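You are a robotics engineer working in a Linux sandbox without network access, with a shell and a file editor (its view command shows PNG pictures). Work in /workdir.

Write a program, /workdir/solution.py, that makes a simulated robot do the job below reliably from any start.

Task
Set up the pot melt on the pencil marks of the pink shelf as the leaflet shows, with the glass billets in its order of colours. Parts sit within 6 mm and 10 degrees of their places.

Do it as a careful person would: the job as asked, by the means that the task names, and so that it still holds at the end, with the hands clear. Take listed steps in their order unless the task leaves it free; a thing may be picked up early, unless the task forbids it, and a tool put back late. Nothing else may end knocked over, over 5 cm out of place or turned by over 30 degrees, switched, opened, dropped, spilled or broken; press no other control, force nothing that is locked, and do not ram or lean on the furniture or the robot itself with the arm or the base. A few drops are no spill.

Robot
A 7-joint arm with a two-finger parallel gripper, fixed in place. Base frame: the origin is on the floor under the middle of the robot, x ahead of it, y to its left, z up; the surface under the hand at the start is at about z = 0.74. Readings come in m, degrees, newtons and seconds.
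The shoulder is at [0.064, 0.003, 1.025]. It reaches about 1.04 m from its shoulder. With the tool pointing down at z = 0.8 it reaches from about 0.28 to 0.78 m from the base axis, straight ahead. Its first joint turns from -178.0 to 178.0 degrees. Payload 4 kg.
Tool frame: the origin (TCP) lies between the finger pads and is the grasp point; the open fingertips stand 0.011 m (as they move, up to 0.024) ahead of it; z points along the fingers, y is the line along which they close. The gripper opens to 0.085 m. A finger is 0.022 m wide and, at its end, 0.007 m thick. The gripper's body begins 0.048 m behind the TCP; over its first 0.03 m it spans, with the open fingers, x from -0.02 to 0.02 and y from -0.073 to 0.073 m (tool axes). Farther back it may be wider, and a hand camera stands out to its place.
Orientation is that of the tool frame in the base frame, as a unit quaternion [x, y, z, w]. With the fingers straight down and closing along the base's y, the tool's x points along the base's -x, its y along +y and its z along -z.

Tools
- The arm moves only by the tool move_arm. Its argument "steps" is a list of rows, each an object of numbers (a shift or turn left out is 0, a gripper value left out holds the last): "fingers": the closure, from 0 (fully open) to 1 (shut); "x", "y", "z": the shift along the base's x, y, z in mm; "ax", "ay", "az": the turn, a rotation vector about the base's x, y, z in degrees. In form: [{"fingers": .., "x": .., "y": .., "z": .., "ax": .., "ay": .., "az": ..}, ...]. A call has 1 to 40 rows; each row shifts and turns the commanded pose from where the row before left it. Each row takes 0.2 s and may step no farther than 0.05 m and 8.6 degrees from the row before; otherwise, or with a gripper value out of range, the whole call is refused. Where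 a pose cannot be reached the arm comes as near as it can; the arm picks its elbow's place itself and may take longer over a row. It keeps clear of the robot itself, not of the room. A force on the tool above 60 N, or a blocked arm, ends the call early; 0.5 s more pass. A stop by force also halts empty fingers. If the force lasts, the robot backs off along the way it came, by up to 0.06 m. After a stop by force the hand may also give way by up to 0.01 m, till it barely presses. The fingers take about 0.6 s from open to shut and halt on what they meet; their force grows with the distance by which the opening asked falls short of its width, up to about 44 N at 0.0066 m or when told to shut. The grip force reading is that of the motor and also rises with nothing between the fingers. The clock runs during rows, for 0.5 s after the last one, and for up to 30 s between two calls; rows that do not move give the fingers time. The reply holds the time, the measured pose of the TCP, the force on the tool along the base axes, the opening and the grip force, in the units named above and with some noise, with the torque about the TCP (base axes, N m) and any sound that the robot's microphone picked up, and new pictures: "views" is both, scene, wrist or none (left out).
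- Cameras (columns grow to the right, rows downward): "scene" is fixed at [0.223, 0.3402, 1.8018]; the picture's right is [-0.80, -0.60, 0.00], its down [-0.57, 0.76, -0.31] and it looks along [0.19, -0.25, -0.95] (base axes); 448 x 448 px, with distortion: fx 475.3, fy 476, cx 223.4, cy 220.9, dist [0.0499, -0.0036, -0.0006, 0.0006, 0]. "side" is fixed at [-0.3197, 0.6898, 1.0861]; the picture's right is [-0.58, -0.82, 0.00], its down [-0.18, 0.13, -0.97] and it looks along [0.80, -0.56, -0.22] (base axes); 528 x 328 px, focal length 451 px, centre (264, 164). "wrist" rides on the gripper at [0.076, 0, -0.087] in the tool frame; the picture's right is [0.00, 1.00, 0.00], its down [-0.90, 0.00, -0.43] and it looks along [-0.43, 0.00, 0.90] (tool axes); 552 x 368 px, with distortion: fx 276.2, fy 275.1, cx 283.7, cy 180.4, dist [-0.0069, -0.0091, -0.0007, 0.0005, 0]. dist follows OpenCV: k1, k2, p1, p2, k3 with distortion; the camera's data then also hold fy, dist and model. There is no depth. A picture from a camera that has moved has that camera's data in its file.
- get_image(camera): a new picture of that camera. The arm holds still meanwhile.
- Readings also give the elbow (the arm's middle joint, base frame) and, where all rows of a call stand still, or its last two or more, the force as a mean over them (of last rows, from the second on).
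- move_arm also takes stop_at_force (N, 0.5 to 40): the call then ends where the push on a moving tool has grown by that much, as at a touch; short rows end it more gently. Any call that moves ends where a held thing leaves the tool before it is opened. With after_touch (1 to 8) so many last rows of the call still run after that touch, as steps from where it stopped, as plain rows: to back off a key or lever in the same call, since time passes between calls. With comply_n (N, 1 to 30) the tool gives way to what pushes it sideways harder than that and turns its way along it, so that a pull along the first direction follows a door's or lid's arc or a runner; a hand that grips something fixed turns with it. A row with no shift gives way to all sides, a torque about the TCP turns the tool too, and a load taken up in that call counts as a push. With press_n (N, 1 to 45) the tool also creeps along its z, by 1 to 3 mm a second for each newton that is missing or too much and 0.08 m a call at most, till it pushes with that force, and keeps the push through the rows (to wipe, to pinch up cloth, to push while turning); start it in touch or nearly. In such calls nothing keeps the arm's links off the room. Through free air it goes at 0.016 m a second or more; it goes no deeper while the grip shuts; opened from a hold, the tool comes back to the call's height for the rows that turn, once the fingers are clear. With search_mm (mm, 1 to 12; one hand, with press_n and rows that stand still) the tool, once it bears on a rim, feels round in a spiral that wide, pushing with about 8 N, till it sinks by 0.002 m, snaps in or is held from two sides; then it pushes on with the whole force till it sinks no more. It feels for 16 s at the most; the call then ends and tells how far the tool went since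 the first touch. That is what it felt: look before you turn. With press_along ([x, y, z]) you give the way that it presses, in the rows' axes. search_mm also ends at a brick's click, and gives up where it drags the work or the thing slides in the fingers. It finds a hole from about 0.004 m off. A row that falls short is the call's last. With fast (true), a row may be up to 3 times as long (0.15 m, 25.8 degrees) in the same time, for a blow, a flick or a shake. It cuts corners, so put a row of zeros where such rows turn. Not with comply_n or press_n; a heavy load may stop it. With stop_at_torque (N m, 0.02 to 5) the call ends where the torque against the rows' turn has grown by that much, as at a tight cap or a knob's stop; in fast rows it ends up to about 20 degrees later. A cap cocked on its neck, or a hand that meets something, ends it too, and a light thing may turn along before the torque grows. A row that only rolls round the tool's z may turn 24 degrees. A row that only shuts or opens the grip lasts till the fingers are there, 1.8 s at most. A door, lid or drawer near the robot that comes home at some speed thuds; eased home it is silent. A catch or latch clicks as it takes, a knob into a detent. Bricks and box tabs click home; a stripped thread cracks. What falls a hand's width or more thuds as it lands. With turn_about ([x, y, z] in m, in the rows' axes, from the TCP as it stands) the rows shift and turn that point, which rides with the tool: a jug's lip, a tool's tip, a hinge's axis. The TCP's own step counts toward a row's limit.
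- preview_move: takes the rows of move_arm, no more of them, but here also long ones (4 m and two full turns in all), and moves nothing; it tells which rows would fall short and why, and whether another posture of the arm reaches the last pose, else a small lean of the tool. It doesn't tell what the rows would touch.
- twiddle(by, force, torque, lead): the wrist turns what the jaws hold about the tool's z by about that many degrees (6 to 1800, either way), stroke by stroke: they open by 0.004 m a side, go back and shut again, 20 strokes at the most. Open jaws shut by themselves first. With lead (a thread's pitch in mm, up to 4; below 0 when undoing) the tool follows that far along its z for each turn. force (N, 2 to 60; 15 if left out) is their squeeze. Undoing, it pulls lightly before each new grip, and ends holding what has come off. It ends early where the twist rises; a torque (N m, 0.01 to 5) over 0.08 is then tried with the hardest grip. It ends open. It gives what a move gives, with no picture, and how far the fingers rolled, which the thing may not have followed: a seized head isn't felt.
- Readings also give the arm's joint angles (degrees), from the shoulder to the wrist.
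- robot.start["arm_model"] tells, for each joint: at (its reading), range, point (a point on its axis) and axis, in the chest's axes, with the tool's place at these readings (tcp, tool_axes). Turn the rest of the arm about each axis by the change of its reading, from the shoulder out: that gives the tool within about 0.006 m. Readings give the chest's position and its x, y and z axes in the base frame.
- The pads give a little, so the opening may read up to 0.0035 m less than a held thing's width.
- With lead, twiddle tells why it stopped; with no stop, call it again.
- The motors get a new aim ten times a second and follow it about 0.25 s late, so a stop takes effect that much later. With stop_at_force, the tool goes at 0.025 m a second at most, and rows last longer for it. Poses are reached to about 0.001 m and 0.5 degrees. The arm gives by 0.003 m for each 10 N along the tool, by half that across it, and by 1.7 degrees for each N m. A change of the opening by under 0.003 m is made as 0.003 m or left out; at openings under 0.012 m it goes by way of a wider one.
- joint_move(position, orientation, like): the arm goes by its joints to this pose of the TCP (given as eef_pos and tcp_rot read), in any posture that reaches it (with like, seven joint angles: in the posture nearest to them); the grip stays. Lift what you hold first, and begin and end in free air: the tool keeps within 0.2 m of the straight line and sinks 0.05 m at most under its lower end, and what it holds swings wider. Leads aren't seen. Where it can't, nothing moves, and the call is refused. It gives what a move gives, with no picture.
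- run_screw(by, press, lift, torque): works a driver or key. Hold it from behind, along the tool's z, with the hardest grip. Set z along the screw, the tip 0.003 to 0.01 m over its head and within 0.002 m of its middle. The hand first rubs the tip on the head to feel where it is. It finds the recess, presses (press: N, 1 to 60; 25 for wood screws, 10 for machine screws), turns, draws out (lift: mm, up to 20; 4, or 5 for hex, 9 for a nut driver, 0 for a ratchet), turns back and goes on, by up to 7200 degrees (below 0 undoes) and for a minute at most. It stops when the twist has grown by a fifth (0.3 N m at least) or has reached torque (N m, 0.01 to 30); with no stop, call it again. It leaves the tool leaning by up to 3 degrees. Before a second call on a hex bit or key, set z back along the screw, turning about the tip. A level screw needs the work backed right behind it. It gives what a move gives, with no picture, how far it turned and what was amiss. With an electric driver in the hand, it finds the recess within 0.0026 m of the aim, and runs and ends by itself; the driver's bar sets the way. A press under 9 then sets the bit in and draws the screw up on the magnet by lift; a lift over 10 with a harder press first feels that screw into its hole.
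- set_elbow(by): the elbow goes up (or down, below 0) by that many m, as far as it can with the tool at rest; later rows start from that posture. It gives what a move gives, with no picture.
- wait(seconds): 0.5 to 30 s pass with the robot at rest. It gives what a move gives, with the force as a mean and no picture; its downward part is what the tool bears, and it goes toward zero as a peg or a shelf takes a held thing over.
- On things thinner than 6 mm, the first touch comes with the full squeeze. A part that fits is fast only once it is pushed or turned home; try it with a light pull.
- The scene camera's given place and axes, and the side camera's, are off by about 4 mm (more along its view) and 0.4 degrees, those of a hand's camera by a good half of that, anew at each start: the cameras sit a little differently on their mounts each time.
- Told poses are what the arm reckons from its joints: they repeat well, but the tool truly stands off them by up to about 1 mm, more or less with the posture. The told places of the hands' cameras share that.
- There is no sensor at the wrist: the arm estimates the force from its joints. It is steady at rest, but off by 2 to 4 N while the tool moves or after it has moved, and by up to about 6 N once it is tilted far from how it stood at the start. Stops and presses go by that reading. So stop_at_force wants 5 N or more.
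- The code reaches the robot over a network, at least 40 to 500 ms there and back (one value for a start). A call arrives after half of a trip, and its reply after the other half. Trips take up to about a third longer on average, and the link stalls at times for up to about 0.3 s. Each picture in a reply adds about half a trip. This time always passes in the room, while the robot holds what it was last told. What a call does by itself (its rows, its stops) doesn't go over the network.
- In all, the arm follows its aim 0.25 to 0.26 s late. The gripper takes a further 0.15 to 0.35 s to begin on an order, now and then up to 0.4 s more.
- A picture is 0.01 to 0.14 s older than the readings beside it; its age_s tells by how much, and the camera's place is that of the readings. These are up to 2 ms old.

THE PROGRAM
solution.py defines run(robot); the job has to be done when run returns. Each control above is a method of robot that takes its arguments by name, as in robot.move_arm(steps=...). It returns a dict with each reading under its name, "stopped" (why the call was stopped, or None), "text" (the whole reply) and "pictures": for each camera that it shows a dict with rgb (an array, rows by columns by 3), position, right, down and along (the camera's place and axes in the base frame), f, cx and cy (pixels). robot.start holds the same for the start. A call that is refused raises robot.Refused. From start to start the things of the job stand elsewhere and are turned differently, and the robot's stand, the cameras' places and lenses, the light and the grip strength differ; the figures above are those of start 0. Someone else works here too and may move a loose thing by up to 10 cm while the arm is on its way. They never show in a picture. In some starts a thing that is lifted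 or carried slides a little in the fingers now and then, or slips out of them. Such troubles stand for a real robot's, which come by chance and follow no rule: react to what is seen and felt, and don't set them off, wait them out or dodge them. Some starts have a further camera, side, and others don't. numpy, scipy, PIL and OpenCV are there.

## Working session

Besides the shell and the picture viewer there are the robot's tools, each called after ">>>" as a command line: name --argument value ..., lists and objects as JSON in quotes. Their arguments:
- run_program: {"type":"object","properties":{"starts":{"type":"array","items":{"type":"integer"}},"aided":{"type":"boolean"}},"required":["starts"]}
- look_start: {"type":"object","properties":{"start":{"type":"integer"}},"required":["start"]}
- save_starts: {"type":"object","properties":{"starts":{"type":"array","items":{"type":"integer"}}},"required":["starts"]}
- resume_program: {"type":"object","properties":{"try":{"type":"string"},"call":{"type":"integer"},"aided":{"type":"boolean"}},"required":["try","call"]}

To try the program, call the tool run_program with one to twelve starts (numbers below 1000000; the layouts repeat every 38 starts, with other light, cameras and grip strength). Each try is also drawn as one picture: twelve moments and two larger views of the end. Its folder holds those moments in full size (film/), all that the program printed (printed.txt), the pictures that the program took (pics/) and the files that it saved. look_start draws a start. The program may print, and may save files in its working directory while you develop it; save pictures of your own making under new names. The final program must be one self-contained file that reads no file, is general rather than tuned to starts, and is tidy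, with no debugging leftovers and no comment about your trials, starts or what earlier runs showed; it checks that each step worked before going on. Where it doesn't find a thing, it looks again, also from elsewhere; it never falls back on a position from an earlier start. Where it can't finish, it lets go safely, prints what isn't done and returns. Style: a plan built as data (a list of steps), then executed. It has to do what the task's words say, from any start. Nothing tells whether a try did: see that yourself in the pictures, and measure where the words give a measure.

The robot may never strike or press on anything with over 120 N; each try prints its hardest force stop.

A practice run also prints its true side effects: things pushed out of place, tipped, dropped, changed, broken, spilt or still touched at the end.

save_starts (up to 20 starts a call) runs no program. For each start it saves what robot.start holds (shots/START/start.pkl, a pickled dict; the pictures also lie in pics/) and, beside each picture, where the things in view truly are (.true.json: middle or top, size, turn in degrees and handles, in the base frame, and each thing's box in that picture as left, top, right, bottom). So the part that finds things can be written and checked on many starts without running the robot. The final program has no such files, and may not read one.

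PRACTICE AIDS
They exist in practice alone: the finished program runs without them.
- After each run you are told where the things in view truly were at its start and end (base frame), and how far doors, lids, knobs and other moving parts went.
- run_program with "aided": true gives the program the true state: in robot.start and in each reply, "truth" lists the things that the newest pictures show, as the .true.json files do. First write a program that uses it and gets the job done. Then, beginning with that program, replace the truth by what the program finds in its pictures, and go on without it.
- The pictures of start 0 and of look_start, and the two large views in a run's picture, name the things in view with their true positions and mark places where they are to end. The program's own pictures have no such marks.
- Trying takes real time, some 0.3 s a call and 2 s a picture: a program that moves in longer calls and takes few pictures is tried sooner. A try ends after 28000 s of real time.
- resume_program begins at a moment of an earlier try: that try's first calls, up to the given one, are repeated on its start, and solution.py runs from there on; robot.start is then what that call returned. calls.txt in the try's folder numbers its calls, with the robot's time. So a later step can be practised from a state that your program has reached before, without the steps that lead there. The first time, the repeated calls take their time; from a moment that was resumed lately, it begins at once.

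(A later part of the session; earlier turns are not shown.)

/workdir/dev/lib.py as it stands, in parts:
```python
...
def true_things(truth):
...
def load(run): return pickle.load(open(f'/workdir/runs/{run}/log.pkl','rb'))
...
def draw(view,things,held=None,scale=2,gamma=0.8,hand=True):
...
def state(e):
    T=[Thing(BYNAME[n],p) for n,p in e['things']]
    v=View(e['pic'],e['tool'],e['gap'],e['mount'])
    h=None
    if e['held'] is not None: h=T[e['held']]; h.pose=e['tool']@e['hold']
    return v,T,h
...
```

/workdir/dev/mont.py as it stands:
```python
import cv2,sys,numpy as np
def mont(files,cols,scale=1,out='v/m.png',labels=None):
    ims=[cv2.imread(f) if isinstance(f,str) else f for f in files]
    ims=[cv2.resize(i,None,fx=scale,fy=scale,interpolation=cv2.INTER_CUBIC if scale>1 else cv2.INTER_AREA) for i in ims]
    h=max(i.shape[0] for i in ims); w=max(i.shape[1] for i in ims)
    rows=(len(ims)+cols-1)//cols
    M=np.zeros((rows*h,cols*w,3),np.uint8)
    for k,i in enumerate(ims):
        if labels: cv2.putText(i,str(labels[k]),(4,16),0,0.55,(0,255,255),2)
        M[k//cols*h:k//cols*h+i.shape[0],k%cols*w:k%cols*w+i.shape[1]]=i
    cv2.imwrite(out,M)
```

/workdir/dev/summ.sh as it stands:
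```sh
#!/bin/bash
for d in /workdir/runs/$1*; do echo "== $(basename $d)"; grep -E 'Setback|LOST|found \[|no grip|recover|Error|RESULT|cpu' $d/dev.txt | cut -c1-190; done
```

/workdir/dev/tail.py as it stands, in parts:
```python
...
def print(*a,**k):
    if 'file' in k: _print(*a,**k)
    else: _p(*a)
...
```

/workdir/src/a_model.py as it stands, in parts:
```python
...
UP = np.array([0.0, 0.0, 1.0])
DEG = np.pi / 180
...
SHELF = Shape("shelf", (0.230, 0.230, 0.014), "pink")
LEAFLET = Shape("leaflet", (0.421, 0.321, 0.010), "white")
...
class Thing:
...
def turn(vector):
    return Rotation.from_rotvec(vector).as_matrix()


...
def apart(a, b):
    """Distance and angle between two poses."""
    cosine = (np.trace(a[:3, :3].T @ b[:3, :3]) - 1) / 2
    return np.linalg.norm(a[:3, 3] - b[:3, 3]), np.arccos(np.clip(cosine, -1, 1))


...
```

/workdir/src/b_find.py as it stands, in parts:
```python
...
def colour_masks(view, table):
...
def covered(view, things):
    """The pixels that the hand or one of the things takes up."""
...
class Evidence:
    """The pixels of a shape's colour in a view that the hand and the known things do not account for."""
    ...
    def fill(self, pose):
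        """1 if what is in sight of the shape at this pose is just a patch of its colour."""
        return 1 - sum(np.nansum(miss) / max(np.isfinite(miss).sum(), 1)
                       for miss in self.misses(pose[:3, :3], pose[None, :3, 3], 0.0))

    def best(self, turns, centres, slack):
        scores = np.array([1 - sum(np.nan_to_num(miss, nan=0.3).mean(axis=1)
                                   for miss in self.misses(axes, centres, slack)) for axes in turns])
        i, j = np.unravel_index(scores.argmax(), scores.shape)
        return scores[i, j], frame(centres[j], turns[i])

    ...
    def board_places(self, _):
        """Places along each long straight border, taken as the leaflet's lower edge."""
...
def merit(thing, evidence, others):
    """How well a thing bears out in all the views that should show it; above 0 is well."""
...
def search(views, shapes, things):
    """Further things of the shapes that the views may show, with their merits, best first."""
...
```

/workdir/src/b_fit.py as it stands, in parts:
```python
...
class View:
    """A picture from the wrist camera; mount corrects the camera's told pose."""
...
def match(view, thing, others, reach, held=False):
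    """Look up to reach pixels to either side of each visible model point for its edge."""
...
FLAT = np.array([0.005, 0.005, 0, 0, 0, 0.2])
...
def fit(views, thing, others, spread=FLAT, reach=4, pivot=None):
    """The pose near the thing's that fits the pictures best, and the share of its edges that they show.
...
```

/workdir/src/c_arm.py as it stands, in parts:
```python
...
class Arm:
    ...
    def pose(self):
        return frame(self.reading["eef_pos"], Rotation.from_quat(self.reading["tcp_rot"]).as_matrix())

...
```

>>> run_program --starts '[114,119,123,124,125,126,127,128,129,130,131,132]' --aided true

```text
start 114: the program ran to its end; ended at 553 s after 299 calls; force stops 0; side effects: none; picture: runs/012_start114/film.png
truly, at the start (base frame, m): marked melt shelf middle [0.465, 0.1, 0.747], turned -90.0 degrees; steel melt ring middle [0.387, 0.371, 0.752], turned -89.0 degrees; fibre liner middle [0.349, -0.159, 0.759], turned -24.0 degrees; square shelf prop middle [0.266, 0.209, 0.765], turned -136.0 degrees; square shelf prop middle [0.373, 0.274, 0.765], turned -2.0 degrees; square shelf prop middle [0.293, 0.048, 0.765], turned -175.0 degrees; square shelf prop middle [0.619, -0.101, 0.765], turned -108.0 degrees; bridge bar middle [0.633, 0.295, 0.746], turned -66.0 degrees; bridge bar middle [0.472, 0.485, 0.746], turned -93.0 degrees; four-well crucible middle [0.524, -0.108, 0.755], turned -93.0 degrees; teal glass billet middle [0.631, 0.078, 0.764], turned -19.0 degrees; white glass billet middle [0.313, -0.016, 0.764], turned 132.0 degrees; red glass billet middle [0.569, -0.303, 0.764], turned 98.0 degrees; yellow glass billet middle [0.617, 0.155, 0.764], turned -174.0 degrees; pot melt leaflet middle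 [0.774, 0.013, 0.873], turned -87.0 degrees
truly, at the end (base frame, m): marked melt shelf middle [0.465, 0.1, 0.747], turned -90.0 degrees; steel melt ring middle [0.465, 0.1, 0.766], turned -179.0 degrees; fibre liner middle [0.465, 0.101, 0.773], turned -28.0 degrees; square shelf prop middle [0.544, 0.04, 0.779], turned -91.0 degrees; square shelf prop middle [0.388, 0.161, 0.779], turned -90.0 degrees; square shelf prop middle [0.388, 0.04, 0.779], turned -90.0 degrees; square shelf prop middle [0.544, 0.16, 0.779], turned -91.0 degrees; bridge bar middle [0.464, 0.16, 0.81], turned -90.0 degrees; bridge bar middle [0.465, 0.04, 0.81], turned -90.0 degrees; four-well crucible middle [0.466, 0.102, 0.831], turned 89.0 degrees; teal glass billet middle [0.466, 0.145, 0.847], turned 89.0 degrees; white glass billet middle [0.466, 0.116, 0.847], turned 90.0 degrees; red glass billet middle [0.465, 0.089, 0.847], turned -91.0 degrees; yellow glass billet middle [0.466, 0.059, 0.847], turned -91.0 degrees; pot melt leaflet middle [0.774, 0.013, 0.873], turned -87.0 degrees
RESULT undone []

start 119: the program ran to its end; ended at 499 s after 303 calls; force stops 0; side effects: none; picture: runs/012_start119/film.png
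truly, at the start (base frame, m): marked melt shelf middle [0.364, 0.506, 0.747], turned -45.0 degrees; steel melt ring middle [0.115, 0.593, 0.752], turned -48.0 degrees; fibre liner middle [0.564, 0.337, 0.759], turned -56.0 degrees; square shelf prop middle [0.31, 0.35, 0.765], turned -111.0 degrees; square shelf prop middle [0.208, 0.643, 0.765], turned -16.0 degrees; square shelf prop middle [0.462, 0.187, 0.765], turned -176.0 degrees; square shelf prop middle [0.663, 0.571, 0.765], turned 79.0 degrees; bridge bar middle [0.205, 0.737, 0.746], turned 46.0 degrees; bridge bar middle [0.305, 0.771, 0.746], turned -142.0 degrees; four-well crucible middle [0.707, 0.218, 0.755], turned 8.0 degrees; teal glass billet middle [0.602, 0.096, 0.764], turned -27.0 degrees; white glass billet middle [0.437, 0.302, 0.764], turned -53.0 degrees; red glass billet middle [0.527, 0.468, 0.764], turned -54.0 degrees; yellow glass billet middle [0.542, 0.53, 0.764], turned -78.0 degrees
truly, at the end (base frame, m): marked melt shelf middle [0.364, 0.506, 0.747], turned -45.0 degrees; steel melt ring middle [0.364, 0.505, 0.766], turned -72.0 degrees; fibre liner middle [0.364, 0.505, 0.773], turned 58.0 degrees; square shelf prop middle [0.267, 0.494, 0.779], turned -45.0 degrees; square shelf prop middle [0.377, 0.604, 0.779], turned -135.0 degrees; square shelf prop middle [0.351, 0.408, 0.779], turned 135.0 degrees; square shelf prop middle [0.462, 0.518, 0.779], turned 135.0 degrees; bridge bar middle [0.322, 0.549, 0.81], turned -45.0 degrees; bridge bar middle [0.407, 0.463, 0.81], turned 135.0 degrees; four-well crucible middle [0.364, 0.506, 0.831], turned 135.0 degrees; teal glass billet middle [0.334, 0.536, 0.847], turned 135.0 degrees; white glass billet middle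 [0.354, 0.516, 0.847], turned -45.0 degrees; red glass billet middle [0.374, 0.496, 0.847], turned -44.0 degrees; yellow glass billet middle [0.394, 0.477, 0.847], turned 45.0 degrees; pot melt leaflet middle [0.475, 0.805, 0.873], turned -45.0 degrees
RESULT undone []

start 123: the program ran to its end; ended at 453 s after 310 calls; force stops 0; side effects: none; picture: runs/012_start123/film.png
truly, at the start (base frame, m): marked melt shelf middle [0.393, 0.326, 0.747], turned 134.0 degrees; steel melt ring middle [0.154, 0.397, 0.752], turned -128.0 degrees; fibre liner middle [0.5, 0.11, 0.759], turned 16.0 degrees; square shelf prop middle [0.017, 0.613, 0.765], turned 166.0 degrees; square shelf prop middle [0.125, 0.516, 0.765], turned -148.0 degrees; square shelf prop middle [0.588, 0.036, 0.765], turned -105.0 degrees; square shelf prop middle [0.587, 0.249, 0.765], turned 56.0 degrees; bridge bar middle [0.107, 0.653, 0.746], turned 33.0 degrees; bridge bar middle [0.297, 0.559, 0.746], turned 0.0 degrees; four-well crucible middle [0.77, 0.105, 0.755], turned -97.0 degrees; teal glass billet middle [0.502, -0.049, 0.764], turned -142.0 degrees; white glass billet middle [0.314, 0.196, 0.764], turned -84.0 degrees; red glass billet middle [0.68, 0.196, 0.764], turned 122.0 degrees; yellow glass billet middle [0.351, 0.135, 0.764], turned 168.0 degrees
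truly, at the end (base frame, m): marked melt shelf middle [0.393, 0.326, 0.747], turned 134.0 degrees; steel melt ring middle [0.393, 0.326, 0.766], turned -174.0 degrees; fibre liner middle [0.393, 0.325, 0.773], turned 101.0 degrees; square shelf prop middle [0.49, 0.337, 0.779], turned 44.0 degrees; square shelf prop middle [0.293, 0.315, 0.779], turned 135.0 degrees; square shelf prop middle [0.409, 0.424, 0.779], turned -46.0 degrees; square shelf prop middle [0.379, 0.229, 0.779], turned 134.0 degrees; bridge bar middle [0.433, 0.283, 0.81], turned -46.0 degrees; bridge bar middle [0.351, 0.369, 0.81], turned -46.0 degrees; four-well crucible middle [0.393, 0.324, 0.831], turned -47.0 degrees; teal glass billet middle [0.365, 0.355, 0.847], turned -137.0 degrees; white glass billet middle [0.384, 0.334, 0.847], turned -137.0 degrees; red glass billet middle [0.402, 0.315, 0.847], turned 43.0 degrees; yellow glass billet middle [0.421, 0.293, 0.847], turned 134.0 degrees; pot melt leaflet middle [0.644, 0.454, 0.873], turned -35.0 degrees
RESULT undone []

start 124: the program ran to its end; ended at 287 s after 122 calls; force stops 0; side effects: none; picture: runs/012_start124/film.png
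truly, at the start (base frame, m): marked melt shelf middle [0.433, 0.025, 0.747], turned -178.0 degrees; steel melt ring middle [0.436, 0.294, 0.752], turned -143.0 degrees; fibre liner middle [0.33, -0.235, 0.759], turned 42.0 degrees; square shelf prop middle [0.261, 0.288, 0.765], turned -12.0 degrees; square shelf prop middle [0.704, 0.335, 0.765], turned -23.0 degrees; square shelf prop middle [0.498, -0.271, 0.765], turned 116.0 degrees; square shelf prop middle [0.615, -0.354, 0.765], turned -9.0 degrees; bridge bar middle [0.425, 0.473, 0.746], turned -65.0 degrees; bridge bar middle [0.58, 0.337, 0.746], turned 15.0 degrees; four-well crucible middle [0.62, -0.223, 0.755], turned 156.0 degrees; teal glass billet middle [0.515, -0.144, 0.764], turned 59.0 degrees; white glass billet middle [0.491, -0.195, 0.764], turned -121.0 degrees; red glass billet middle [0.268, -0.073, 0.764], turned -41.0 degrees; yellow glass billet middle [0.462, -0.139, 0.764], turned 58.0 degrees; pot melt leaflet middle [0.75, 0.057, 0.873], turned -87.0 degrees
truly, at the end (base frame, m): marked melt shelf middle [0.433, 0.025, 0.747], turned -178.0 degrees; steel melt ring middle [0.436, 0.294, 0.752], turned -143.0 degrees; fibre liner middle [0.33, -0.235, 0.759], turned 42.0 degrees; square shelf prop middle [0.261, 0.288, 0.765], turned -12.0 degrees; square shelf prop middle [0.704, 0.335, 0.765], turned -23.0 degrees; square shelf prop middle [0.498, -0.271, 0.765], turned 116.0 degrees; square shelf prop middle [0.615, -0.354, 0.765], turned -9.0 degrees; bridge bar middle [0.425, 0.473, 0.746], turned -65.0 degrees; bridge bar middle [0.58, 0.337, 0.746], turned 15.0 degrees; four-well crucible middle [0.62, -0.223, 0.755], turned 156.0 degrees; teal glass billet middle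 [0.515, -0.144, 0.764], turned 59.0 degrees; white glass billet middle [0.491, -0.195, 0.764], turned -121.0 degrees; red glass billet middle [0.268, -0.073, 0.764], turned -41.0 degrees; yellow glass billet middle [0.462, -0.139, 0.764], turned 58.0 degrees
RESULT undone ['all steps']

start 125: the program ran to its end; ended at 469 s after 293 calls; force stops 0; side effects: none; picture: runs/012_start125/film.png
truly, at the start (base frame, m): marked melt shelf middle [0.346, 0.377, 0.747], turned -45.0 degrees; steel melt ring middle [0.124, 0.478, 0.752], turned 147.0 degrees; fibre liner middle [0.438, 0.191, 0.759], turned -45.0 degrees; square shelf prop middle [0.264, 0.668, 0.765], turned -145.0 degrees; square shelf prop middle [0.029, 0.628, 0.765], turned 116.0 degrees; square shelf prop middle [0.551, 0.302, 0.765], turned -153.0 degrees; square shelf prop middle [0.572, 0.149, 0.765], turned 169.0 degrees; bridge bar middle [0.114, 0.79, 0.746], turned -10.0 degrees; bridge bar middle [0.234, 0.602, 0.746], turned -129.0 degrees; four-well crucible middle [0.613, 0.325, 0.755], turned -40.0 degrees; teal glass billet middle [0.526, 0.124, 0.764], turned -114.0 degrees; white glass billet middle [0.445, 0.064, 0.764], turned 21.0 degrees; red glass billet middle [0.311, 0.162, 0.764], turned -86.0 degrees; yellow glass billet middle [0.228, 0.23, 0.764], turned 86.0 degrees
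truly, at the end (base frame, m): marked melt shelf middle [0.346, 0.377, 0.747], turned -45.0 degrees; steel melt ring middle [0.346, 0.377, 0.766], turned -99.0 degrees; fibre liner middle [0.346, 0.377, 0.773], turned -90.0 degrees; square shelf prop middle [0.249, 0.365, 0.779], turned 135.0 degrees; square shelf prop middle [0.359, 0.475, 0.779], turned 45.0 degrees; square shelf prop middle [0.333, 0.28, 0.779], turned -45.0 degrees; square shelf prop middle [0.446, 0.391, 0.779], turned -135.0 degrees; bridge bar middle [0.389, 0.335, 0.81], turned -45.0 degrees; bridge bar middle [0.304, 0.42, 0.81], turned 135.0 degrees; four-well crucible middle [0.346, 0.378, 0.831], turned -45.0 degrees; teal glass billet middle [0.316, 0.408, 0.847], turned 44.0 degrees; white glass billet middle [0.336, 0.388, 0.847], turned -135.0 degrees; red glass billet middle [0.356, 0.367, 0.847], turned 44.0 degrees; yellow glass billet middle [0.375, 0.348, 0.847], turned 44.0 degrees; pot melt leaflet middle [0.558, 0.612, 0.873], turned -52.0 degrees
RESULT undone []

start 126: the program ran to its end; ended at 557 s after 305 calls; force stops 0; side effects: none; picture: runs/012_start126/film.png
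truly, at the start (base frame, m): marked melt shelf middle [0.411, 0.324, 0.747], turned -46.0 degrees; steel melt ring middle [0.144, 0.434, 0.752], turned -22.0 degrees; fibre liner middle [0.464, 0.058, 0.759], turned -58.0 degrees; square shelf prop middle [0.2, 0.3, 0.765], turned 29.0 degrees; square shelf prop middle [0.189, 0.616, 0.765], turned -139.0 degrees; square shelf prop middle [0.628, 0.067, 0.765], turned 147.0 degrees; square shelf prop middle [0.648, 0.273, 0.765], turned -61.0 degrees; bridge bar middle [0.154, 0.705, 0.746], turned -37.0 degrees; bridge bar middle [0.279, 0.542, 0.746], turned 6.0 degrees; four-well crucible middle [0.659, 0.148, 0.755], turned 152.0 degrees; teal glass billet middle [0.593, 0.241, 0.764], turned 173.0 degrees; white glass billet middle [0.504, 0.217, 0.764], turned -130.0 degrees; red glass billet middle [0.602, -0.06, 0.764], turned -21.0 degrees; yellow glass billet middle [0.751, 0.292, 0.764], turned 89.0 degrees
truly, at the end (base frame, m): marked melt shelf middle [0.411, 0.324, 0.747], turned -46.0 degrees; steel melt ring middle [0.411, 0.323, 0.766], turned -68.0 degrees; fibre liner middle [0.411, 0.324, 0.773], turned 0.0 degrees; square shelf prop middle [0.313, 0.313, 0.779], turned -45.0 degrees; square shelf prop middle [0.425, 0.422, 0.779], turned 134.0 degrees; square shelf prop middle [0.51, 0.336, 0.779], turned -136.0 degrees; square shelf prop middle [0.398, 0.227, 0.779], turned -136.0 degrees; bridge bar middle [0.453, 0.281, 0.81], turned -45.0 degrees; bridge bar middle [0.369, 0.366, 0.81], turned -45.0 degrees; four-well crucible middle [0.411, 0.324, 0.831], turned 135.0 degrees; teal glass billet middle [0.382, 0.353, 0.847], turned -134.0 degrees; white glass billet middle [0.401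, 0.333, 0.847], turned -134.0 degrees; red glass billet middle [0.422, 0.313, 0.847], turned -45.0 degrees; yellow glass billet middle [0.44, 0.294, 0.847], turned 45.0 degrees; pot melt leaflet middle [0.625, 0.553, 0.873], turned -39.0 degrees
RESULT undone []

start 127: the program ran to its end; ended at 468 s after 300 calls; force stops 0; side effects: none; picture: runs/012_start127/film.png
truly, at the start (base frame, m): marked melt shelf middle [0.33, 0.406, 0.747], turned -45.0 degrees; steel melt ring middle [0.078, 0.459, 0.752], turned -57.0 degrees; fibre liner middle [0.415, 0.158, 0.759], turned -39.0 degrees; square shelf prop middle [0.33, 0.619, 0.765], turned 38.0 degrees; square shelf prop middle [0.024, 0.555, 0.765], turned -38.0 degrees; square shelf prop middle [0.482, 0.342, 0.765], turned -60.0 degrees; square shelf prop middle [0.545, 0.088, 0.765], turned -42.0 degrees; bridge bar middle [0.161, 0.602, 0.746], turned 58.0 degrees; bridge bar middle [0.219, 0.682, 0.746], turned 60.0 degrees; four-well crucible middle [0.69, 0.181, 0.755], turned 45.0 degrees; teal glass billet middle [0.46, 0.071, 0.764], turned -59.0 degrees; white glass billet middle [0.496, 0.481, 0.764], turned 66.0 degrees; red glass billet middle [0.634, 0.312, 0.764], turned -48.0 degrees; yellow glass billet middle [0.56, 0.294, 0.764], turned 152.0 degrees; pot melt leaflet middle [0.562, 0.61, 0.873], turned -43.0 degrees
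truly, at the end (base frame, m): marked melt shelf middle [0.33, 0.406, 0.747], turned -45.0 degrees; steel melt ring middle [0.331, 0.407, 0.766], turned -103.0 degrees; fibre liner middle [0.331, 0.407, 0.773], turned 36.0 degrees; square shelf prop middle [0.233, 0.394, 0.779], turned -45.0 degrees; square shelf prop middle [0.344, 0.505, 0.779], turned -135.0 degrees; square shelf prop middle [0.318, 0.309, 0.779], turned -135.0 degrees; square shelf prop middle [0.429, 0.42, 0.779], turned 45.0 degrees; bridge bar middle [0.288, 0.449, 0.81], turned -45.0 degrees; bridge bar middle [0.373, 0.364, 0.81], turned -45.0 degrees; four-well crucible middle [0.331, 0.407, 0.831], turned 135.0 degrees; teal glass billet middle [0.301, 0.438, 0.847], turned 136.0 degrees; white glass billet middle [0.322, 0.417, 0.847], turned -135.0 degrees; red glass billet middle [0.34, 0.398, 0.847], turned 46.0 degrees; yellow glass billet middle [0.361, 0.379, 0.847], turned -135.0 degrees; pot melt leaflet middle [0.562, 0.61, 0.873], turned -43.0 degrees
RESULT undone []

start 128: the program ran to its end; ended at 819 s after 352 calls; force stops 0; side effects: pm prop0 on the floor; picture: runs/012_start128/film.png
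truly, at the start (base frame, m): marked melt shelf middle [0.462, 0.345, 0.747], turned -46.0 degrees; steel melt ring middle [0.24, 0.468, 0.752], turned -31.0 degrees; fibre liner middle [0.572, 0.055, 0.759], turned -68.0 degrees; square shelf prop middle [0.175, 0.377, 0.765], turned 137.0 degrees; square shelf prop middle [0.175, 0.595, 0.765], turned -150.0 degrees; square shelf prop middle [0.694, 0.109, 0.765], turned -125.0 degrees; square shelf prop middle [0.648, -0.037, 0.765], turned 65.0 degrees; bridge bar middle [0.333, 0.553, 0.746], turned 50.0 degrees; bridge bar middle [0.488, 0.552, 0.746], turned -136.0 degrees; four-well crucible middle [0.78, 0.206, 0.755], turned 113.0 degrees; teal glass billet middle [0.617, 0.228, 0.764], turned -45.0 degrees; white glass billet middle [0.824, 0.061, 0.764], turned -37.0 degrees; red glass billet middle [0.512, 0.171, 0.764], turned -61.0 degrees; yellow glass billet middle [0.767, 0.102, 0.764], turned 107.0 degrees; pot melt leaflet middle [0.651, 0.581, 0.873], turned -46.0 degrees
truly, at the end (base frame, m): marked melt shelf middle [0.462, 0.345, 0.747], turned -46.0 degrees; steel melt ring middle [0.462, 0.345, 0.766], turned -77.0 degrees; fibre liner middle [0.461, 0.346, 0.773], turned 44.0 degrees; square shelf prop middle [-0.18, 0.305, 0.012], turned 146.0 degrees; square shelf prop middle [0.364, 0.335, 0.779], turned 134.0 degrees; square shelf prop middle [0.447, 0.249, 0.779], turned -47.0 degrees; square shelf prop middle [0.478, 0.443, 0.779], turned 133.0 degrees; bridge bar middle [0.333, 0.553, 0.746], turned 50.0 degrees; bridge bar middle [0.488, 0.552, 0.746], turned -136.0 degrees; four-well crucible middle [0.78, 0.206, 0.755], turned 113.0 degrees; teal glass billet middle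 [0.617, 0.228, 0.764], turned -45.0 degrees; white glass billet middle [0.824, 0.061, 0.764], turned -37.0 degrees; red glass billet middle [0.512, 0.171, 0.764], turned -61.0 degrees; yellow glass billet middle [0.767, 0.102, 0.764], turned 107.0 degrees
RESULT undone ['prop on square 4', 'bar 1 on its props', 'bar 2 on its props', 'crucible across the bars', 'yellow billet in its well', 'red billet in its well', 'white billet in its well', 'teal billet in its well']

start 129: the program ran to its end; ended at 490 s after 289 calls; force stops 0; side effects: none; picture: runs/012_start129/film.png
truly, at the start (base frame, m): marked melt shelf middle [0.466, 0.278, 0.747], turned 142.0 degrees; steel melt ring middle [0.244, 0.46, 0.752], turned 117.0 degrees; fibre liner middle [0.595, 0.087, 0.759], turned 47.0 degrees; square shelf prop middle [0.269, 0.67, 0.765], turned 160.0 degrees; square shelf prop middle [0.158, 0.371, 0.765], turned 128.0 degrees; square shelf prop middle [0.742, 0.094, 0.765], turned -77.0 degrees; square shelf prop middle [0.681, 0.208, 0.765], turned 25.0 degrees; bridge bar middle [0.329, 0.541, 0.746], turned 44.0 degrees; bridge bar middle [0.413, 0.623, 0.746], turned 152.0 degrees; four-well crucible middle [0.747, 0.228, 0.755], turned -39.0 degrees; teal glass billet middle [0.652, 0.244, 0.764], turned -111.0 degrees; white glass billet middle [0.701, -0.001, 0.764], turned 152.0 degrees; red glass billet middle [0.899, 0.206, 0.764], turned -96.0 degrees; yellow glass billet middle [0.505, 0.034, 0.764], turned -129.0 degrees
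truly, at the end (base frame, m): marked melt shelf middle [0.466, 0.278, 0.747], turned 142.0 degrees; steel melt ring middle [0.466, 0.279, 0.766], turned 97.0 degrees; fibre liner middle [0.467, 0.279, 0.773], turned -144.0 degrees; square shelf prop middle [0.467, 0.376, 0.779], turned 52.0 degrees; square shelf prop middle [0.37, 0.255, 0.779], turned 52.0 degrees; square shelf prop middle [0.561, 0.302, 0.779], turned -128.0 degrees; square shelf prop middle [0.464, 0.181, 0.779], turned -38.0 degrees; bridge bar middle [0.419, 0.315, 0.81], turned -37.0 degrees; bridge bar middle [0.513, 0.242, 0.81], turned 142.0 degrees; four-well crucible middle [0.466, 0.279, 0.831], turned -38.0 degrees; teal glass billet middle [0.434, 0.304, 0.847], turned -128.0 degrees; white glass billet middle [0.456, 0.287, 0.847], turned 143.0 degrees; red glass billet middle [0.477, 0.271, 0.847], turned -128.0 degrees; yellow glass billet middle [0.5, 0.255, 0.847], turned -38.0 degrees; pot melt leaflet middle [0.721, 0.508, 0.873], turned -57.0 degrees
RESULT undone []

start 130: the program ran to its end; ended at 476 s after 311 calls; force stops 0; side effects: none; picture: runs/012_start130/film.png
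truly, at the start (base frame, m): marked melt shelf middle [0.405, 0.313, 0.747], turned 36.0 degrees; steel melt ring middle [0.237, 0.486, 0.752], turned -171.0 degrees; fibre liner middle [0.544, 0.156, 0.759], turned -45.0 degrees; square shelf prop middle [0.061, 0.461, 0.765], turned -66.0 degrees; square shelf prop middle [0.005, 0.552, 0.765], turned -4.0 degrees; square shelf prop middle [0.452, 0.109, 0.765], turned -102.0 degrees; square shelf prop middle [0.644, 0.385, 0.765], turned 78.0 degrees; bridge bar middle [0.168, 0.694, 0.746], turned -53.0 degrees; bridge bar middle [0.376, 0.695, 0.746], turned -75.0 degrees; four-well crucible middle [0.668, 0.272, 0.755], turned 69.0 degrees; teal glass billet middle [0.727, 0.02, 0.764], turned 54.0 degrees; white glass billet middle [0.661, 0.043, 0.764], turned 81.0 degrees; red glass billet middle [0.689, 0.174, 0.764], turned -96.0 degrees; yellow glass billet middle [0.508, 0.451, 0.764], turned -11.0 degrees
truly, at the end (base frame, m): marked melt shelf middle [0.405, 0.313, 0.747], turned 36.0 degrees; steel melt ring middle [0.408, 0.313, 0.766], turned -132.0 degrees; fibre liner middle [0.408, 0.313, 0.773], turned -130.0 degrees; square shelf prop middle [0.31, 0.341, 0.779], turned -54.0 degrees; square shelf prop middle [0.408, 0.412, 0.779], turned -54.0 degrees; square shelf prop middle [0.402, 0.215, 0.779], turned 36.0 degrees; square shelf prop middle [0.501, 0.286, 0.779], turned -53.0 degrees; bridge bar middle [0.454, 0.349, 0.81], turned 36.0 degrees; bridge bar middle [0.356, 0.278, 0.81], turned 37.0 degrees; four-well crucible middle [0.406, 0.314, 0.831], turned 37.0 degrees; teal glass billet middle [0.373, 0.29, 0.847], turned 127.0 degrees; white glass billet middle [0.394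, 0.306, 0.847], turned 36.0 degrees; red glass billet middle [0.418, 0.323, 0.847], turned -53.0 degrees; yellow glass billet middle [0.439, 0.34, 0.847], turned -143.0 degrees; pot melt leaflet middle [0.673, 0.579, 0.873], turned -40.0 degrees
RESULT undone []

start 131: the program ran to its end; ended at 467 s after 285 calls; force stops 0; side effects: none; picture: runs/012_start131/film.png
truly, at the start (base frame, m): marked melt shelf middle [0.437, 0.307, 0.747], turned 132.0 degrees; steel melt ring middle [0.286, 0.476, 0.752], turned -64.0 degrees; fibre liner middle [0.528, 0.097, 0.759], turned -35.0 degrees; square shelf prop middle [0.163, 0.535, 0.765], turned -47.0 degrees; square shelf prop middle [0.406, 0.73, 0.765], turned -169.0 degrees; square shelf prop middle [0.781, 0.296, 0.765], turned -32.0 degrees; square shelf prop middle [0.745, 0.227, 0.765], turned 115.0 degrees; bridge bar middle [0.364, 0.576, 0.746], turned 44.0 degrees; bridge bar middle [0.414, 0.646, 0.746], turned -131.0 degrees; four-well crucible middle [0.686, 0.358, 0.755], turned -62.0 degrees; teal glass billet middle [0.599, 0.215, 0.764], turned -66.0 degrees; white glass billet middle [0.642, 0.191, 0.764], turned 71.0 degrees; red glass billet middle [0.628, 0.046, 0.764], turned -98.0 degrees; yellow glass billet middle [0.563, 0.413, 0.764], turned 33.0 degrees
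truly, at the end (base frame, m): marked melt shelf middle [0.437, 0.307, 0.747], turned 132.0 degrees; steel melt ring middle [0.437, 0.308, 0.766], turned -113.0 degrees; fibre liner middle [0.437, 0.308, 0.773], turned 86.0 degrees; square shelf prop middle [0.34, 0.302, 0.779], turned -138.0 degrees; square shelf prop middle [0.454, 0.404, 0.779], turned -138.0 degrees; square shelf prop middle [0.537, 0.313, 0.779], turned -139.0 degrees; square shelf prop middle [0.42, 0.211, 0.779], turned 41.0 degrees; bridge bar middle [0.397, 0.352, 0.81], turned -49.0 degrees; bridge bar middle [0.477, 0.261, 0.81], turned 131.0 degrees; four-well crucible middle [0.438, 0.307, 0.831], turned -48.0 degrees; teal glass billet middle [0.41, 0.338, 0.847], turned -48.0 degrees; white glass billet middle [0.428, 0.318, 0.847], turned 41.0 degrees; red glass billet middle [0.448, 0.297, 0.847], turned -48.0 degrees; yellow glass billet middle [0.464, 0.276, 0.847], turned -49.0 degrees; pot melt leaflet middle [0.708, 0.612, 0.873], turned -41.0 degrees
RESULT undone []

start 132: the program ran to its end; ended at 566 s after 321 calls; force stops 0; side effects: none; picture: runs/012_start132/film.png
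truly, at the start (base frame, m): marked melt shelf middle [0.461, 0.006, 0.747], turned -87.0 degrees; steel melt ring middle [0.339, 0.231, 0.752], turned -168.0 degrees; fibre liner middle [0.348, -0.257, 0.759], turned -112.0 degrees; square shelf prop middle [0.291, 0.053, 0.765], turned -13.0 degrees; square shelf prop middle [0.317, 0.419, 0.765], turned -122.0 degrees; square shelf prop middle [0.495, -0.424, 0.765], turned 88.0 degrees; square shelf prop middle [0.49, -0.368, 0.765], turned 52.0 degrees; bridge bar middle [0.509, 0.259, 0.746], turned -7.0 degrees; bridge bar middle [0.654, 0.268, 0.746], turned -53.0 degrees; four-well crucible middle [0.607, -0.316, 0.755], turned 86.0 degrees; teal glass billet middle [0.627, -0.003, 0.764], turned -124.0 degrees; white glass billet middle [0.642, -0.124, 0.764], turned 152.0 degrees; red glass billet middle [0.552, -0.229, 0.764], turned -84.0 degrees; yellow glass billet middle [0.385, -0.434, 0.764], turned -159.0 degrees
truly, at the end (base frame, m): marked melt shelf middle [0.461, 0.006, 0.747], turned -87.0 degrees; steel melt ring middle [0.461, 0.006, 0.766], turned 106.0 degrees; fibre liner middle [0.461, 0.007, 0.773], turned -119.0 degrees; square shelf prop middle [0.38, 0.062, 0.779], turned 4.0 degrees; square shelf prop middle [0.536, 0.072, 0.779], turned 93.0 degrees; square shelf prop middle [0.544, -0.049, 0.779], turned -177.0 degrees; square shelf prop middle [0.388, -0.058, 0.779], turned 93.0 degrees; bridge bar middle [0.457, 0.066, 0.81], turned -87.0 degrees; bridge bar middle [0.465, -0.053, 0.81], turned -87.0 degrees; four-well crucible middle [0.462, 0.007, 0.831], turned 94.0 degrees; teal glass billet middle [0.46, 0.047, 0.847], turned -177.0 degrees; white glass billet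 middle [0.46, 0.02, 0.847], turned -176.0 degrees; red glass billet middle [0.462, -0.009, 0.847], turned -86.0 degrees; yellow glass billet middle [0.466, -0.036, 0.847], turned -86.0 degrees; pot melt leaflet middle [0.775, -0.036, 0.873], turned -91.0 degrees
RESULT undone []
```

```bash
cd /workdir && dev/summ.sh 012 | grep -v cpu; cd dev; python judge.py 012
```

```text
== 012_start114
[552] RESULT undone []
== 012_start119
[498] RESULT undone []
== 012_start123
[76]   found [('bridge bar', 'err [-1.4, -0.3, 0.0] tilt 0')] missing [] pic 13
[452] RESULT undone []
== 012_start124
[115] Setback: the leaflet could not be read
[172] Setback: the leaflet could not be read
[229] Setback: the leaflet could not be read
[284] Setback: the leaflet could not be read
[286] RESULT undone ['all steps']
== 012_start125
[469] RESULT undone []
== 012_start126
[556] RESULT undone []
== 012_start127
[468] RESULT undone []
== 012_start128
[159] Setback: the move was stopped: stopped in row 5: the held thing left the tool; the commanded pose is now the measured one
[159]    recover: gap 0.0 tool [175.6, 377.0, 850.9] origin [175.3, 377.5, 765.0]
[159]   LOST prop [175.4, 377.3, 829.9] pic 19 recover err [0.4, 0.3, 64.9] tilt 0
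[558] Setback: no prop is in sight
[645] Setback: no prop is in sight
[730] Setback: no prop is in sight
[816] Setback: no prop is in sight
[819] RESULT undone ['prop on square 4', 'bar 1 on its props', 'bar 2 on its props', 'crucible across the bars', 'yellow billet in its well', 'red billet in its well', 'white billet in its w
== 012_start129
[489] RESULT undone []
== 012_start130
[275]   LOST bridge bar [168.2, 693.5, 746.0] pic 39 track err [-10.8, 86.5, 0.0] tilt 0
[275] Setback: the bridge bar or a thing next to it is not where it was
[300]   found [('bridge bar', 'err [0.3, -0.7, 0.0] tilt 0')] missing [] pic 43
[475] RESULT undone []
== 012_start131
[467] RESULT undone []
== 012_start132
[293] Setback: the move was stopped: stopped in row 4: the held thing left the tool; the commanded pose is now the measured one
[293]    recover: gap 0.0 tool [509.5, 258.5, 827.6] origin [509.4, 259.0, 746.0]
[293]   LOST bridge bar [509.7, 259.3, 808.1] pic 36 recover err [0.7, 0.3, 62.1] tilt 0
[321]   found [('bridge bar', 'err [-0.6, 0.3, 0.0] tilt 0')] missing [] pic 40
[566] RESULT undone []
art114 n=15 worst 3.2 mm (teal glass billet) 1 deg (yellow glass billet)
art119 n=15 worst 1.1 mm (steel melt ring) 1 deg (red glass billet)
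art123 n=15 worst 3.0 mm (yellow glass billet) 1 deg (white glass billet)
art124 n=14 worst 455.6 mm (bridge bar) 67 deg (bridge bar)
art125 n=15 worst 2.7 mm (square shelf prop) 1 deg (yellow glass billet)
art126 n=15 worst 1.6 mm (red glass billet) 2 deg (white glass billet)
art127 n=15 worst 3.0 mm (yellow glass billet) 1 deg (teal glass billet)
art128 n=14 worst 940.9 mm (square shelf prop) 90 deg (bridge bar)
art129 n=15 worst 3.0 mm (yellow glass billet) 1 deg (white glass billet)
art130 n=15 worst 3.0 mm (steel melt ring) 1 deg (yellow glass billet)
art131 n=15 worst 2.8 mm (square shelf prop) 1 deg (yellow glass billet)
art132 n=15 worst 2.8 mm (yellow glass billet) 1 deg (yellow glass billet)
```

```bash
cd /workdir && grep -B6 -A3 'left the tool' runs/012_start128/dev.txt | cut -c1-170; cat runs/012_start124/dev.txt | head -20 | cut -c1-250; grep -i -B3 -A6 -E 'slip|left the tool' runs/009_start10[0-3]/printed.txt | cut -c1-200 | head -50; cd dev; cat > t36.py <<'EOF'
from lib import *
L=load('012_start128')
ims=[draw(state(L[i])[0],[],scale=1,gamma=0.9,hand=False) for i in (18,19,22,23)]
L=load('012_start124')
ims+=[draw(state(L[i])[0],[],scale=1,gamma=0.9,hand=False) for i in (2,10)]
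cv2.imwrite('../v/a.png',np.vstack([np.hstack(ims[k:k+2]) for k in (0,2,4)]))
EOF
python t36.py
```

```text
[103] pick fibre liner cost 0.0 gap 0.022 lean [0.0, 0.0, -31.0] pic 14
[121]    gripped 0.004 err [0.0, 0.8, 0.0] tilt 0
[125]    inhand [-1.0, 0.4, 4.8] [0.5, -0.1, -0.5] err [-0.1, -0.1, 0.3] tilt 0 pic 16
[137]    down [-0.1, 0.3, 0.3] [0.3, 0.2, -0.7] stop
[141]    result [-1.1, 0.7, -0.0] 4.9 err [-0.6, -0.6, -0.0] tilt 0
[141] pick prop cost 0.0 gap 0.043 lean [0.0, 0.0, 66.0] pic 18
[159] Setback: the move was stopped: stopped in row 5: the held thing left the tool; the commanded pose is now the measured one
[159]    recover: gap 0.0 tool [175.6, 377.0, 850.9] origin [175.3, 377.5, 765.0]
[159]   LOST prop [175.4, 377.3, 829.9] pic 19 recover err [0.4, 0.3, 64.9] tilt 0
[169] inspect pic 20
[12]   found 1 missing ['leaflet', 'crucible', 'bridge bar', 'fibre liner'] pic 0
[50] mount [0.7, 1.2, -4.2] [0.1, -0.1, 0.0] err [-0.3, -0.3, 0.0] tilt 0
[50]   found 13 missing ['leaflet'] pic 8
[115] Setback: the leaflet could not be read
[172] Setback: the leaflet could not be read
[229] Setback: the leaflet could not be read
[284] Setback: the leaflet could not be read
[286] RESULT undone ['all steps']
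[286] cpu 23 pics 53
runs/009_start103/printed.txt-[227]    down [-0.2, -0.1, -0.1] [1.4, 0.0, 0.7] stop
runs/009_start103/printed.txt-[230]    result prop on square 3 [0.7, -1.1, 0.0] 0.6 err [-0.7, 0.1, 0.0] tilt 0
runs/009_start103/printed.txt-[230] pick prop cost 0.0 gap 0.043 lean [0.0, 0.0, -6.0] pic 30
runs/009_start103/printed.txt:Setback: the move was stopped: stopped in row 5: the held thing left the tool; the commanded pose is now the measured one
runs/009_start103/printed.txt-[247]   LOST prop [87.4, 608.6, 830.0] pic 31 recover err [0.4, -0.4, 65.0] tilt 0
runs/009_start103/printed.txt-[254] inspect pic 32
runs/009_start103/printed.txt-[263]   found [('prop', 'err [0.9, -0.1, 0.5] tilt 90')] missing [] pic 33
runs/009_start103/printed.txt-[263]    no grip for prop prop on square 4
runs/009_start103/printed.txt-[263]    no grip for prop aside
runs/009_start103/printed.txt-[263]    no grip for prop aside
```

View /workdir/v/a.png

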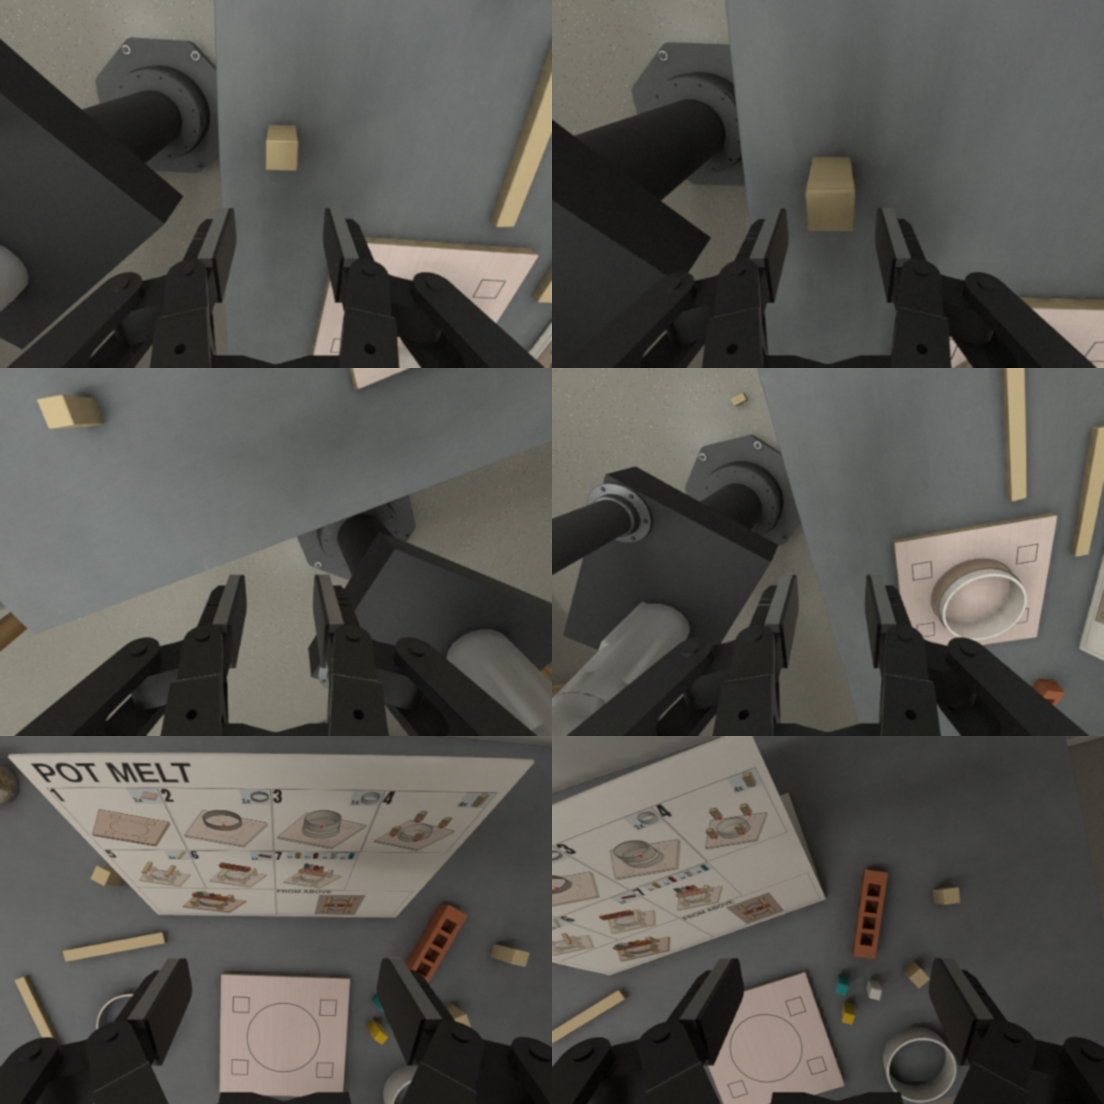

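```bash
cd /workdir/dev && cat > t37.py <<'EOF'
from lib import *
def first_views(run):
    L=load(os.path.basename(run))
    k=[i for i,e in enumerate(L) if e['things']][0]
    e=L[k+8]; m=e['mount']
    views=[View(x['pic'],x['tool'],x['gap'],m) for x in L[k:k+8]]
    sh=[t for t in state(e)[1] if t.shape is SHELF]
    tr={}
    for x in L[k:k+8]:
        for t in true_things(x['truth']): tr[(t.shape.name,tuple(t.pose[:2,3].round(3)))]=t
    return views,sh,e['table'],list(tr.values())
if __name__=='__main__':
  for run in sorted(glob.glob('/workdir/runs/01[012]_*')):
    if run.endswith('011_start119'): continue
    views,sh,tb,tr=first_views(run)
    for v in views: v.masks=colour_masks(v,tb)
    lf=[t for t in tr if t.shape is LEAFLET][0]
    p,s=fit(views,lf,sh,4*FLAT,8); lf=Thing(LEAFLET,p)
    ev=[Evidence(v,LEAFLET,covered(v,sh)) for v in views]
    res=search(views,[LEAFLET],sh)
    print(run[-3:],'true merit %.2f'%merit(lf,ev,sh),[(round(float(match(e.view,lf,sh,2).support),2),round(float(e.fill(p)),2)) for e in ev if match(e.view,lf,sh,2).share>0.25],'found',[(round(float(m),2),int(1000*apart(t.pose,p)[0])) for m,t in res[:3]],len(res))
EOF
python t37.py
```

```text
103 true merit 1.01 [(1.0, 0.74), (0.99, 0.89), (0.99, 0.89), (1.0, 1.0), (0.93, 0.83)] found [(1.01, 0), (1.01, 0), (0.0, 806)] 32
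104 true merit 0.51 [(0.99, 0.89), (0.99, 0.76)] found [(0.53, 0), (0.53, 0), (0.53, 0)] 28
105 true merit 0.59 [(1.0, 0.89), (1.0, 1.0), (0.99, 0.8)] found [(0.59, 0), (0.59, 0), (0.0, 1040)] 26
106 true merit 0.58 [(0.99, 0.92), (0.99, 0.77)] found [(0.58, 0), (0.01, 755), (0.01, 755)] 27
107 true merit 0.88 [(0.98, 0.78), (1.0, 0.91), (0.99, 0.8), (0.96, 1.0), (0.98, 0.86)] found [(0.88, 0), (0.88, 0), (0.88, 0)] 29
108 true merit 0.54 [(1.0, 0.89), (1.0, 0.83)] found [(0.54, 0), (0.54, 0), (0.54, 0)] 24
109 true merit 0.70 [(1.0, 0.8), (0.98, 0.9), (1.0, 0.77), (0.8, 0.8)] found [(0.7, 0), (0.7, 0), (0.7, 0)] 28
110 true merit 0.90 [(0.89, 0.64), (0.96, 0.85), (1.0, 0.86), (1.0, 0.89), (0.89, 0.83)] found [(0.0, 316), (0.0, 317), (0.0, 466)] 32
111 true merit 0.49 [(1.0, 0.88), (0.99, 0.76)] found [(0.49, 0), (0.0, 1085), (-0.14, 814)] 23
112 true merit 0.67 [(0.99, 0.88), (0.99, 0.8), (0.96, 0.8), (0.92, 1.0)] found [(0.67, 0), (0.67, 0), (0.67, 0)] 24
113 true merit 0.75 [(1.0, 0.72), (0.9, 0.83), (0.99, 0.73), (0.96, 1.0), (0.73, 0.8)] found [(0.0, 952), (0.0, 289), (0.0, 345)] 31
114 true merit 0.61 [(1.0, 0.92), (1.0, 0.81)] found [(0.61, 0), (0.61, 0), (0.61, 0)] 32
115 true merit 0.88 [(0.96, 0.85), (1.0, 0.92), (0.98, 0.73), (1.0, 1.0), (0.98, 0.75)] found [(0.88, 0), (0.88, 0), (0.88, 0)] 26
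116 true merit 0.25 [(1.0, 0.88)] found [(0.25, 0), (0.0, 1023), (-0.09, 21)] 20
117 true merit 0.63 [(1.0, 0.87), (1.0, 0.78), (0.97, 1.0)] found [(0.63, 0), (0.63, 0), (0.63, 0)] 21
118 true merit 0.58 [(0.99, 0.9), (1.0, 0.79)] found [(0.58, 0), (0.58, 0), (0.58, 0)] 33
120 true merit 0.84 [(1.0, 0.86), (0.94, 0.68), (1.0, 0.74), (0.95, 0.75), (0.99, 1.0), (0.96, 0.67)] found [(0.84, 0), (0.04, 769), (0.04, 769)] 36
121 true merit 0.57 [(0.99, 0.9), (0.99, 0.82)] found [(0.57, 0), (0.57, 0), (0.57, 0)] 26
122 true merit 0.58 [(1.0, 0.88), (1.0, 0.83), (0.97, 0.83)] found [(0.58, 0), (0.58, 0), (0.58, 0)] 27
114 true merit 0.62 [(1.0, 0.92), (1.0, 0.82)] found [(0.62, 0), (0.62, 0), (0.06, 705)] 29
119 true merit 0.59 [(0.99, 0.88), (0.99, 0.93), (0.98, 0.75)] found [(0.59, 0), (0.59, 0), (0.59, 0)] 22
123 true merit 0.63 [(0.99, 0.88), (0.99, 0.87)] found [(0.63, 0), (0.63, 0), (-0.19, 774)] 30
124 true merit 0.98 [(1.0, 0.74), (0.93, 0.87), (0.99, 0.8), (0.99, 1.0), (1.0, 1.0)] found [(0.0, 970), (0.0, 801), (0.0, 337)] 34
125 true merit 0.69 [(0.98, 0.87), (1.0, 0.82), (1.0, 1.0)] found [(0.69, 0), (0.69, 0), (0.69, 0)] 29
126 true merit 0.73 [(1.0, 0.91), (1.0, 0.88), (0.88, 1.0)] found [(0.73, 0), (0.73, 0), (0.0, 826)] 28
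127 true merit 0.49 [(1.0, 0.9), (0.99, 0.69)] found [(0.49, 0), (0.49, 0), (0.49, 0)] 27
128 true merit 0.80 [(0.99, 0.91), (0.99, 0.8), (1.0, 1.0), (0.99, 0.83)] found [(0.8, 0), (0.8, 0), (0.8, 0)] 28
129 true merit 0.43 [(0.98, 0.77), (0.97, 0.88), (0.83, 0.75)] found [(0.43, 0), (0.43, 0), (0.0, 846)] 22
130 true merit 0.38 [(1.0, 0.82), (0.97, 0.76)] found [(0.38, 0), (0.38, 0), (0.38, 0)] 28
131 true merit 0.27 [(1.0, 0.9)] found [(0.27, 0), (0.27, 0), (0.0, 1032)] 20
132 true merit 0.59 [(0.99, 0.93), (1.0, 0.75)] found [(0.59, 0), (0.59, 0), (0.59, 0)] 29
```

```bash
cd /workdir/dev && cat > t38.py <<'EOF'
from t37 import *
ims=[]
for run in ('012_start124','010_start110','011_start113','011_start116'):
    views,sh,tb,tr=first_views(run)
    lf=[t for t in tr if t.shape is LEAFLET][0]
    p,s=fit(views,lf,sh,4*FLAT,8); lf=Thing(LEAFLET,p)
    for k,v in enumerate(views[:3]):
        v.masks=colour_masks(v,tb); ev=Evidence(v,LEAFLET,covered(v,sh))
        im=draw(v,[lf],scale=1,hand=False); im[ev.mask]=(im[ev.mask]*0.5+(120,0,0)).astype(np.uint8)
        out=[]
        for turns,centres in ev.board_places(None):
            sc,pose=ev.best(turns,centres,0.2/12)
            d,a=apart(pose,p)
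            if a<10*DEG:
                q,s=fit([v],Thing(LEAFLET,pose),sh,4*FLAT,8)
                out.append((round(float(sc),2),((pose-p)[:3,3]@turn(UP*np.arctan2(p[1,0],p[0,0]))*1000).round().tolist(),round(a/DEG,1),round(float(s),2)))
        print(run[-3:],k,out)
        if k==1: ims.append(im)
cv2.imwrite('../v/a.png',np.vstack([np.hstack(ims[k:k+2]) for k in (0,2)]))
EOF
python t38.py
```

```text
124 0 [(0.58, [92.0, -1.0, 0.0], np.float64(0.0), 0.79), (0.57, [91.0, -0.0, 0.0], np.float64(0.1), 0.79)]
124 1 [(0.56, [228.0, 276.0, 0.0], np.float64(0.1), 0.65), (0.62, [-118.0, 102.0, 0.0], np.float64(9.9), 0.37), (0.62, [-92.0, 150.0, 0.0], np.float64(8.8), 0.39), (0.56, [238.0, 277.0, 0.0], np.float64(0.1), 0.65)]
124 2 [(0.52, [132.0, 316.0, 0.0], np.float64(3.2), 0.62), (0.52, [129.0, 315.0, -0.0], np.float64(3.2), 0.59), (0.58, [54.0, -1.0, 0.0], np.float64(0.2), 0.56)]
110 0 [(0.53, [-6.0, 316.0, 0.0], np.float64(4.8), 0.96), (0.53, [-18.0, 320.0, 0.0], np.float64(4.3), 1.0)]
110 1 [(0.56, [-363.0, 312.0, 0.0], np.float64(0.0), 0.44), (0.53, [-306.0, 343.0, 0.0], np.float64(4.8), 0.64), (0.6, [-106.0, 166.0, 0.0], np.float64(10.0), 0.44)]
110 2 [(0.58, [47.0, -1.0, 0.0], np.float64(0.0), 0.63)]
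113 0 [(0.61, [-67.0, -1.0, 0.0], np.float64(0.2), 0.68)]
113 1 [(0.53, [29.0, 287.0, 0.0], np.float64(0.4), 1.0), (0.53, [-183.0, 287.0, 0.0], np.float64(0.5), 0.0), (0.54, [-22.0, 290.0, 0.0], np.float64(0.0), 0.0), (0.62, [-100.0, 155.0, 0.0], np.float64(9.5), 0.46), (0.58, [-14.0, 167.0, -0.0], np.float64(9.4), 0.42), (0.58, [40.0, 110.0, 0.0], np.float64(5.2), 0.38)]
113 2 [(0.55, [193.0, -2.0, 0.0], np.float64(0.4), 0.31)]
116 0 [(0.57, [-37.0, -0.0, -0.0], np.float64(0.0), 0.62), (0.45, [-905.0, -276.0, 0.0], np.float64(5.4), 0.51)]
116 1 [(0.56, [2.0, -0.0, 0.0], np.float64(0.0), 1.0)]
116 2 []
```

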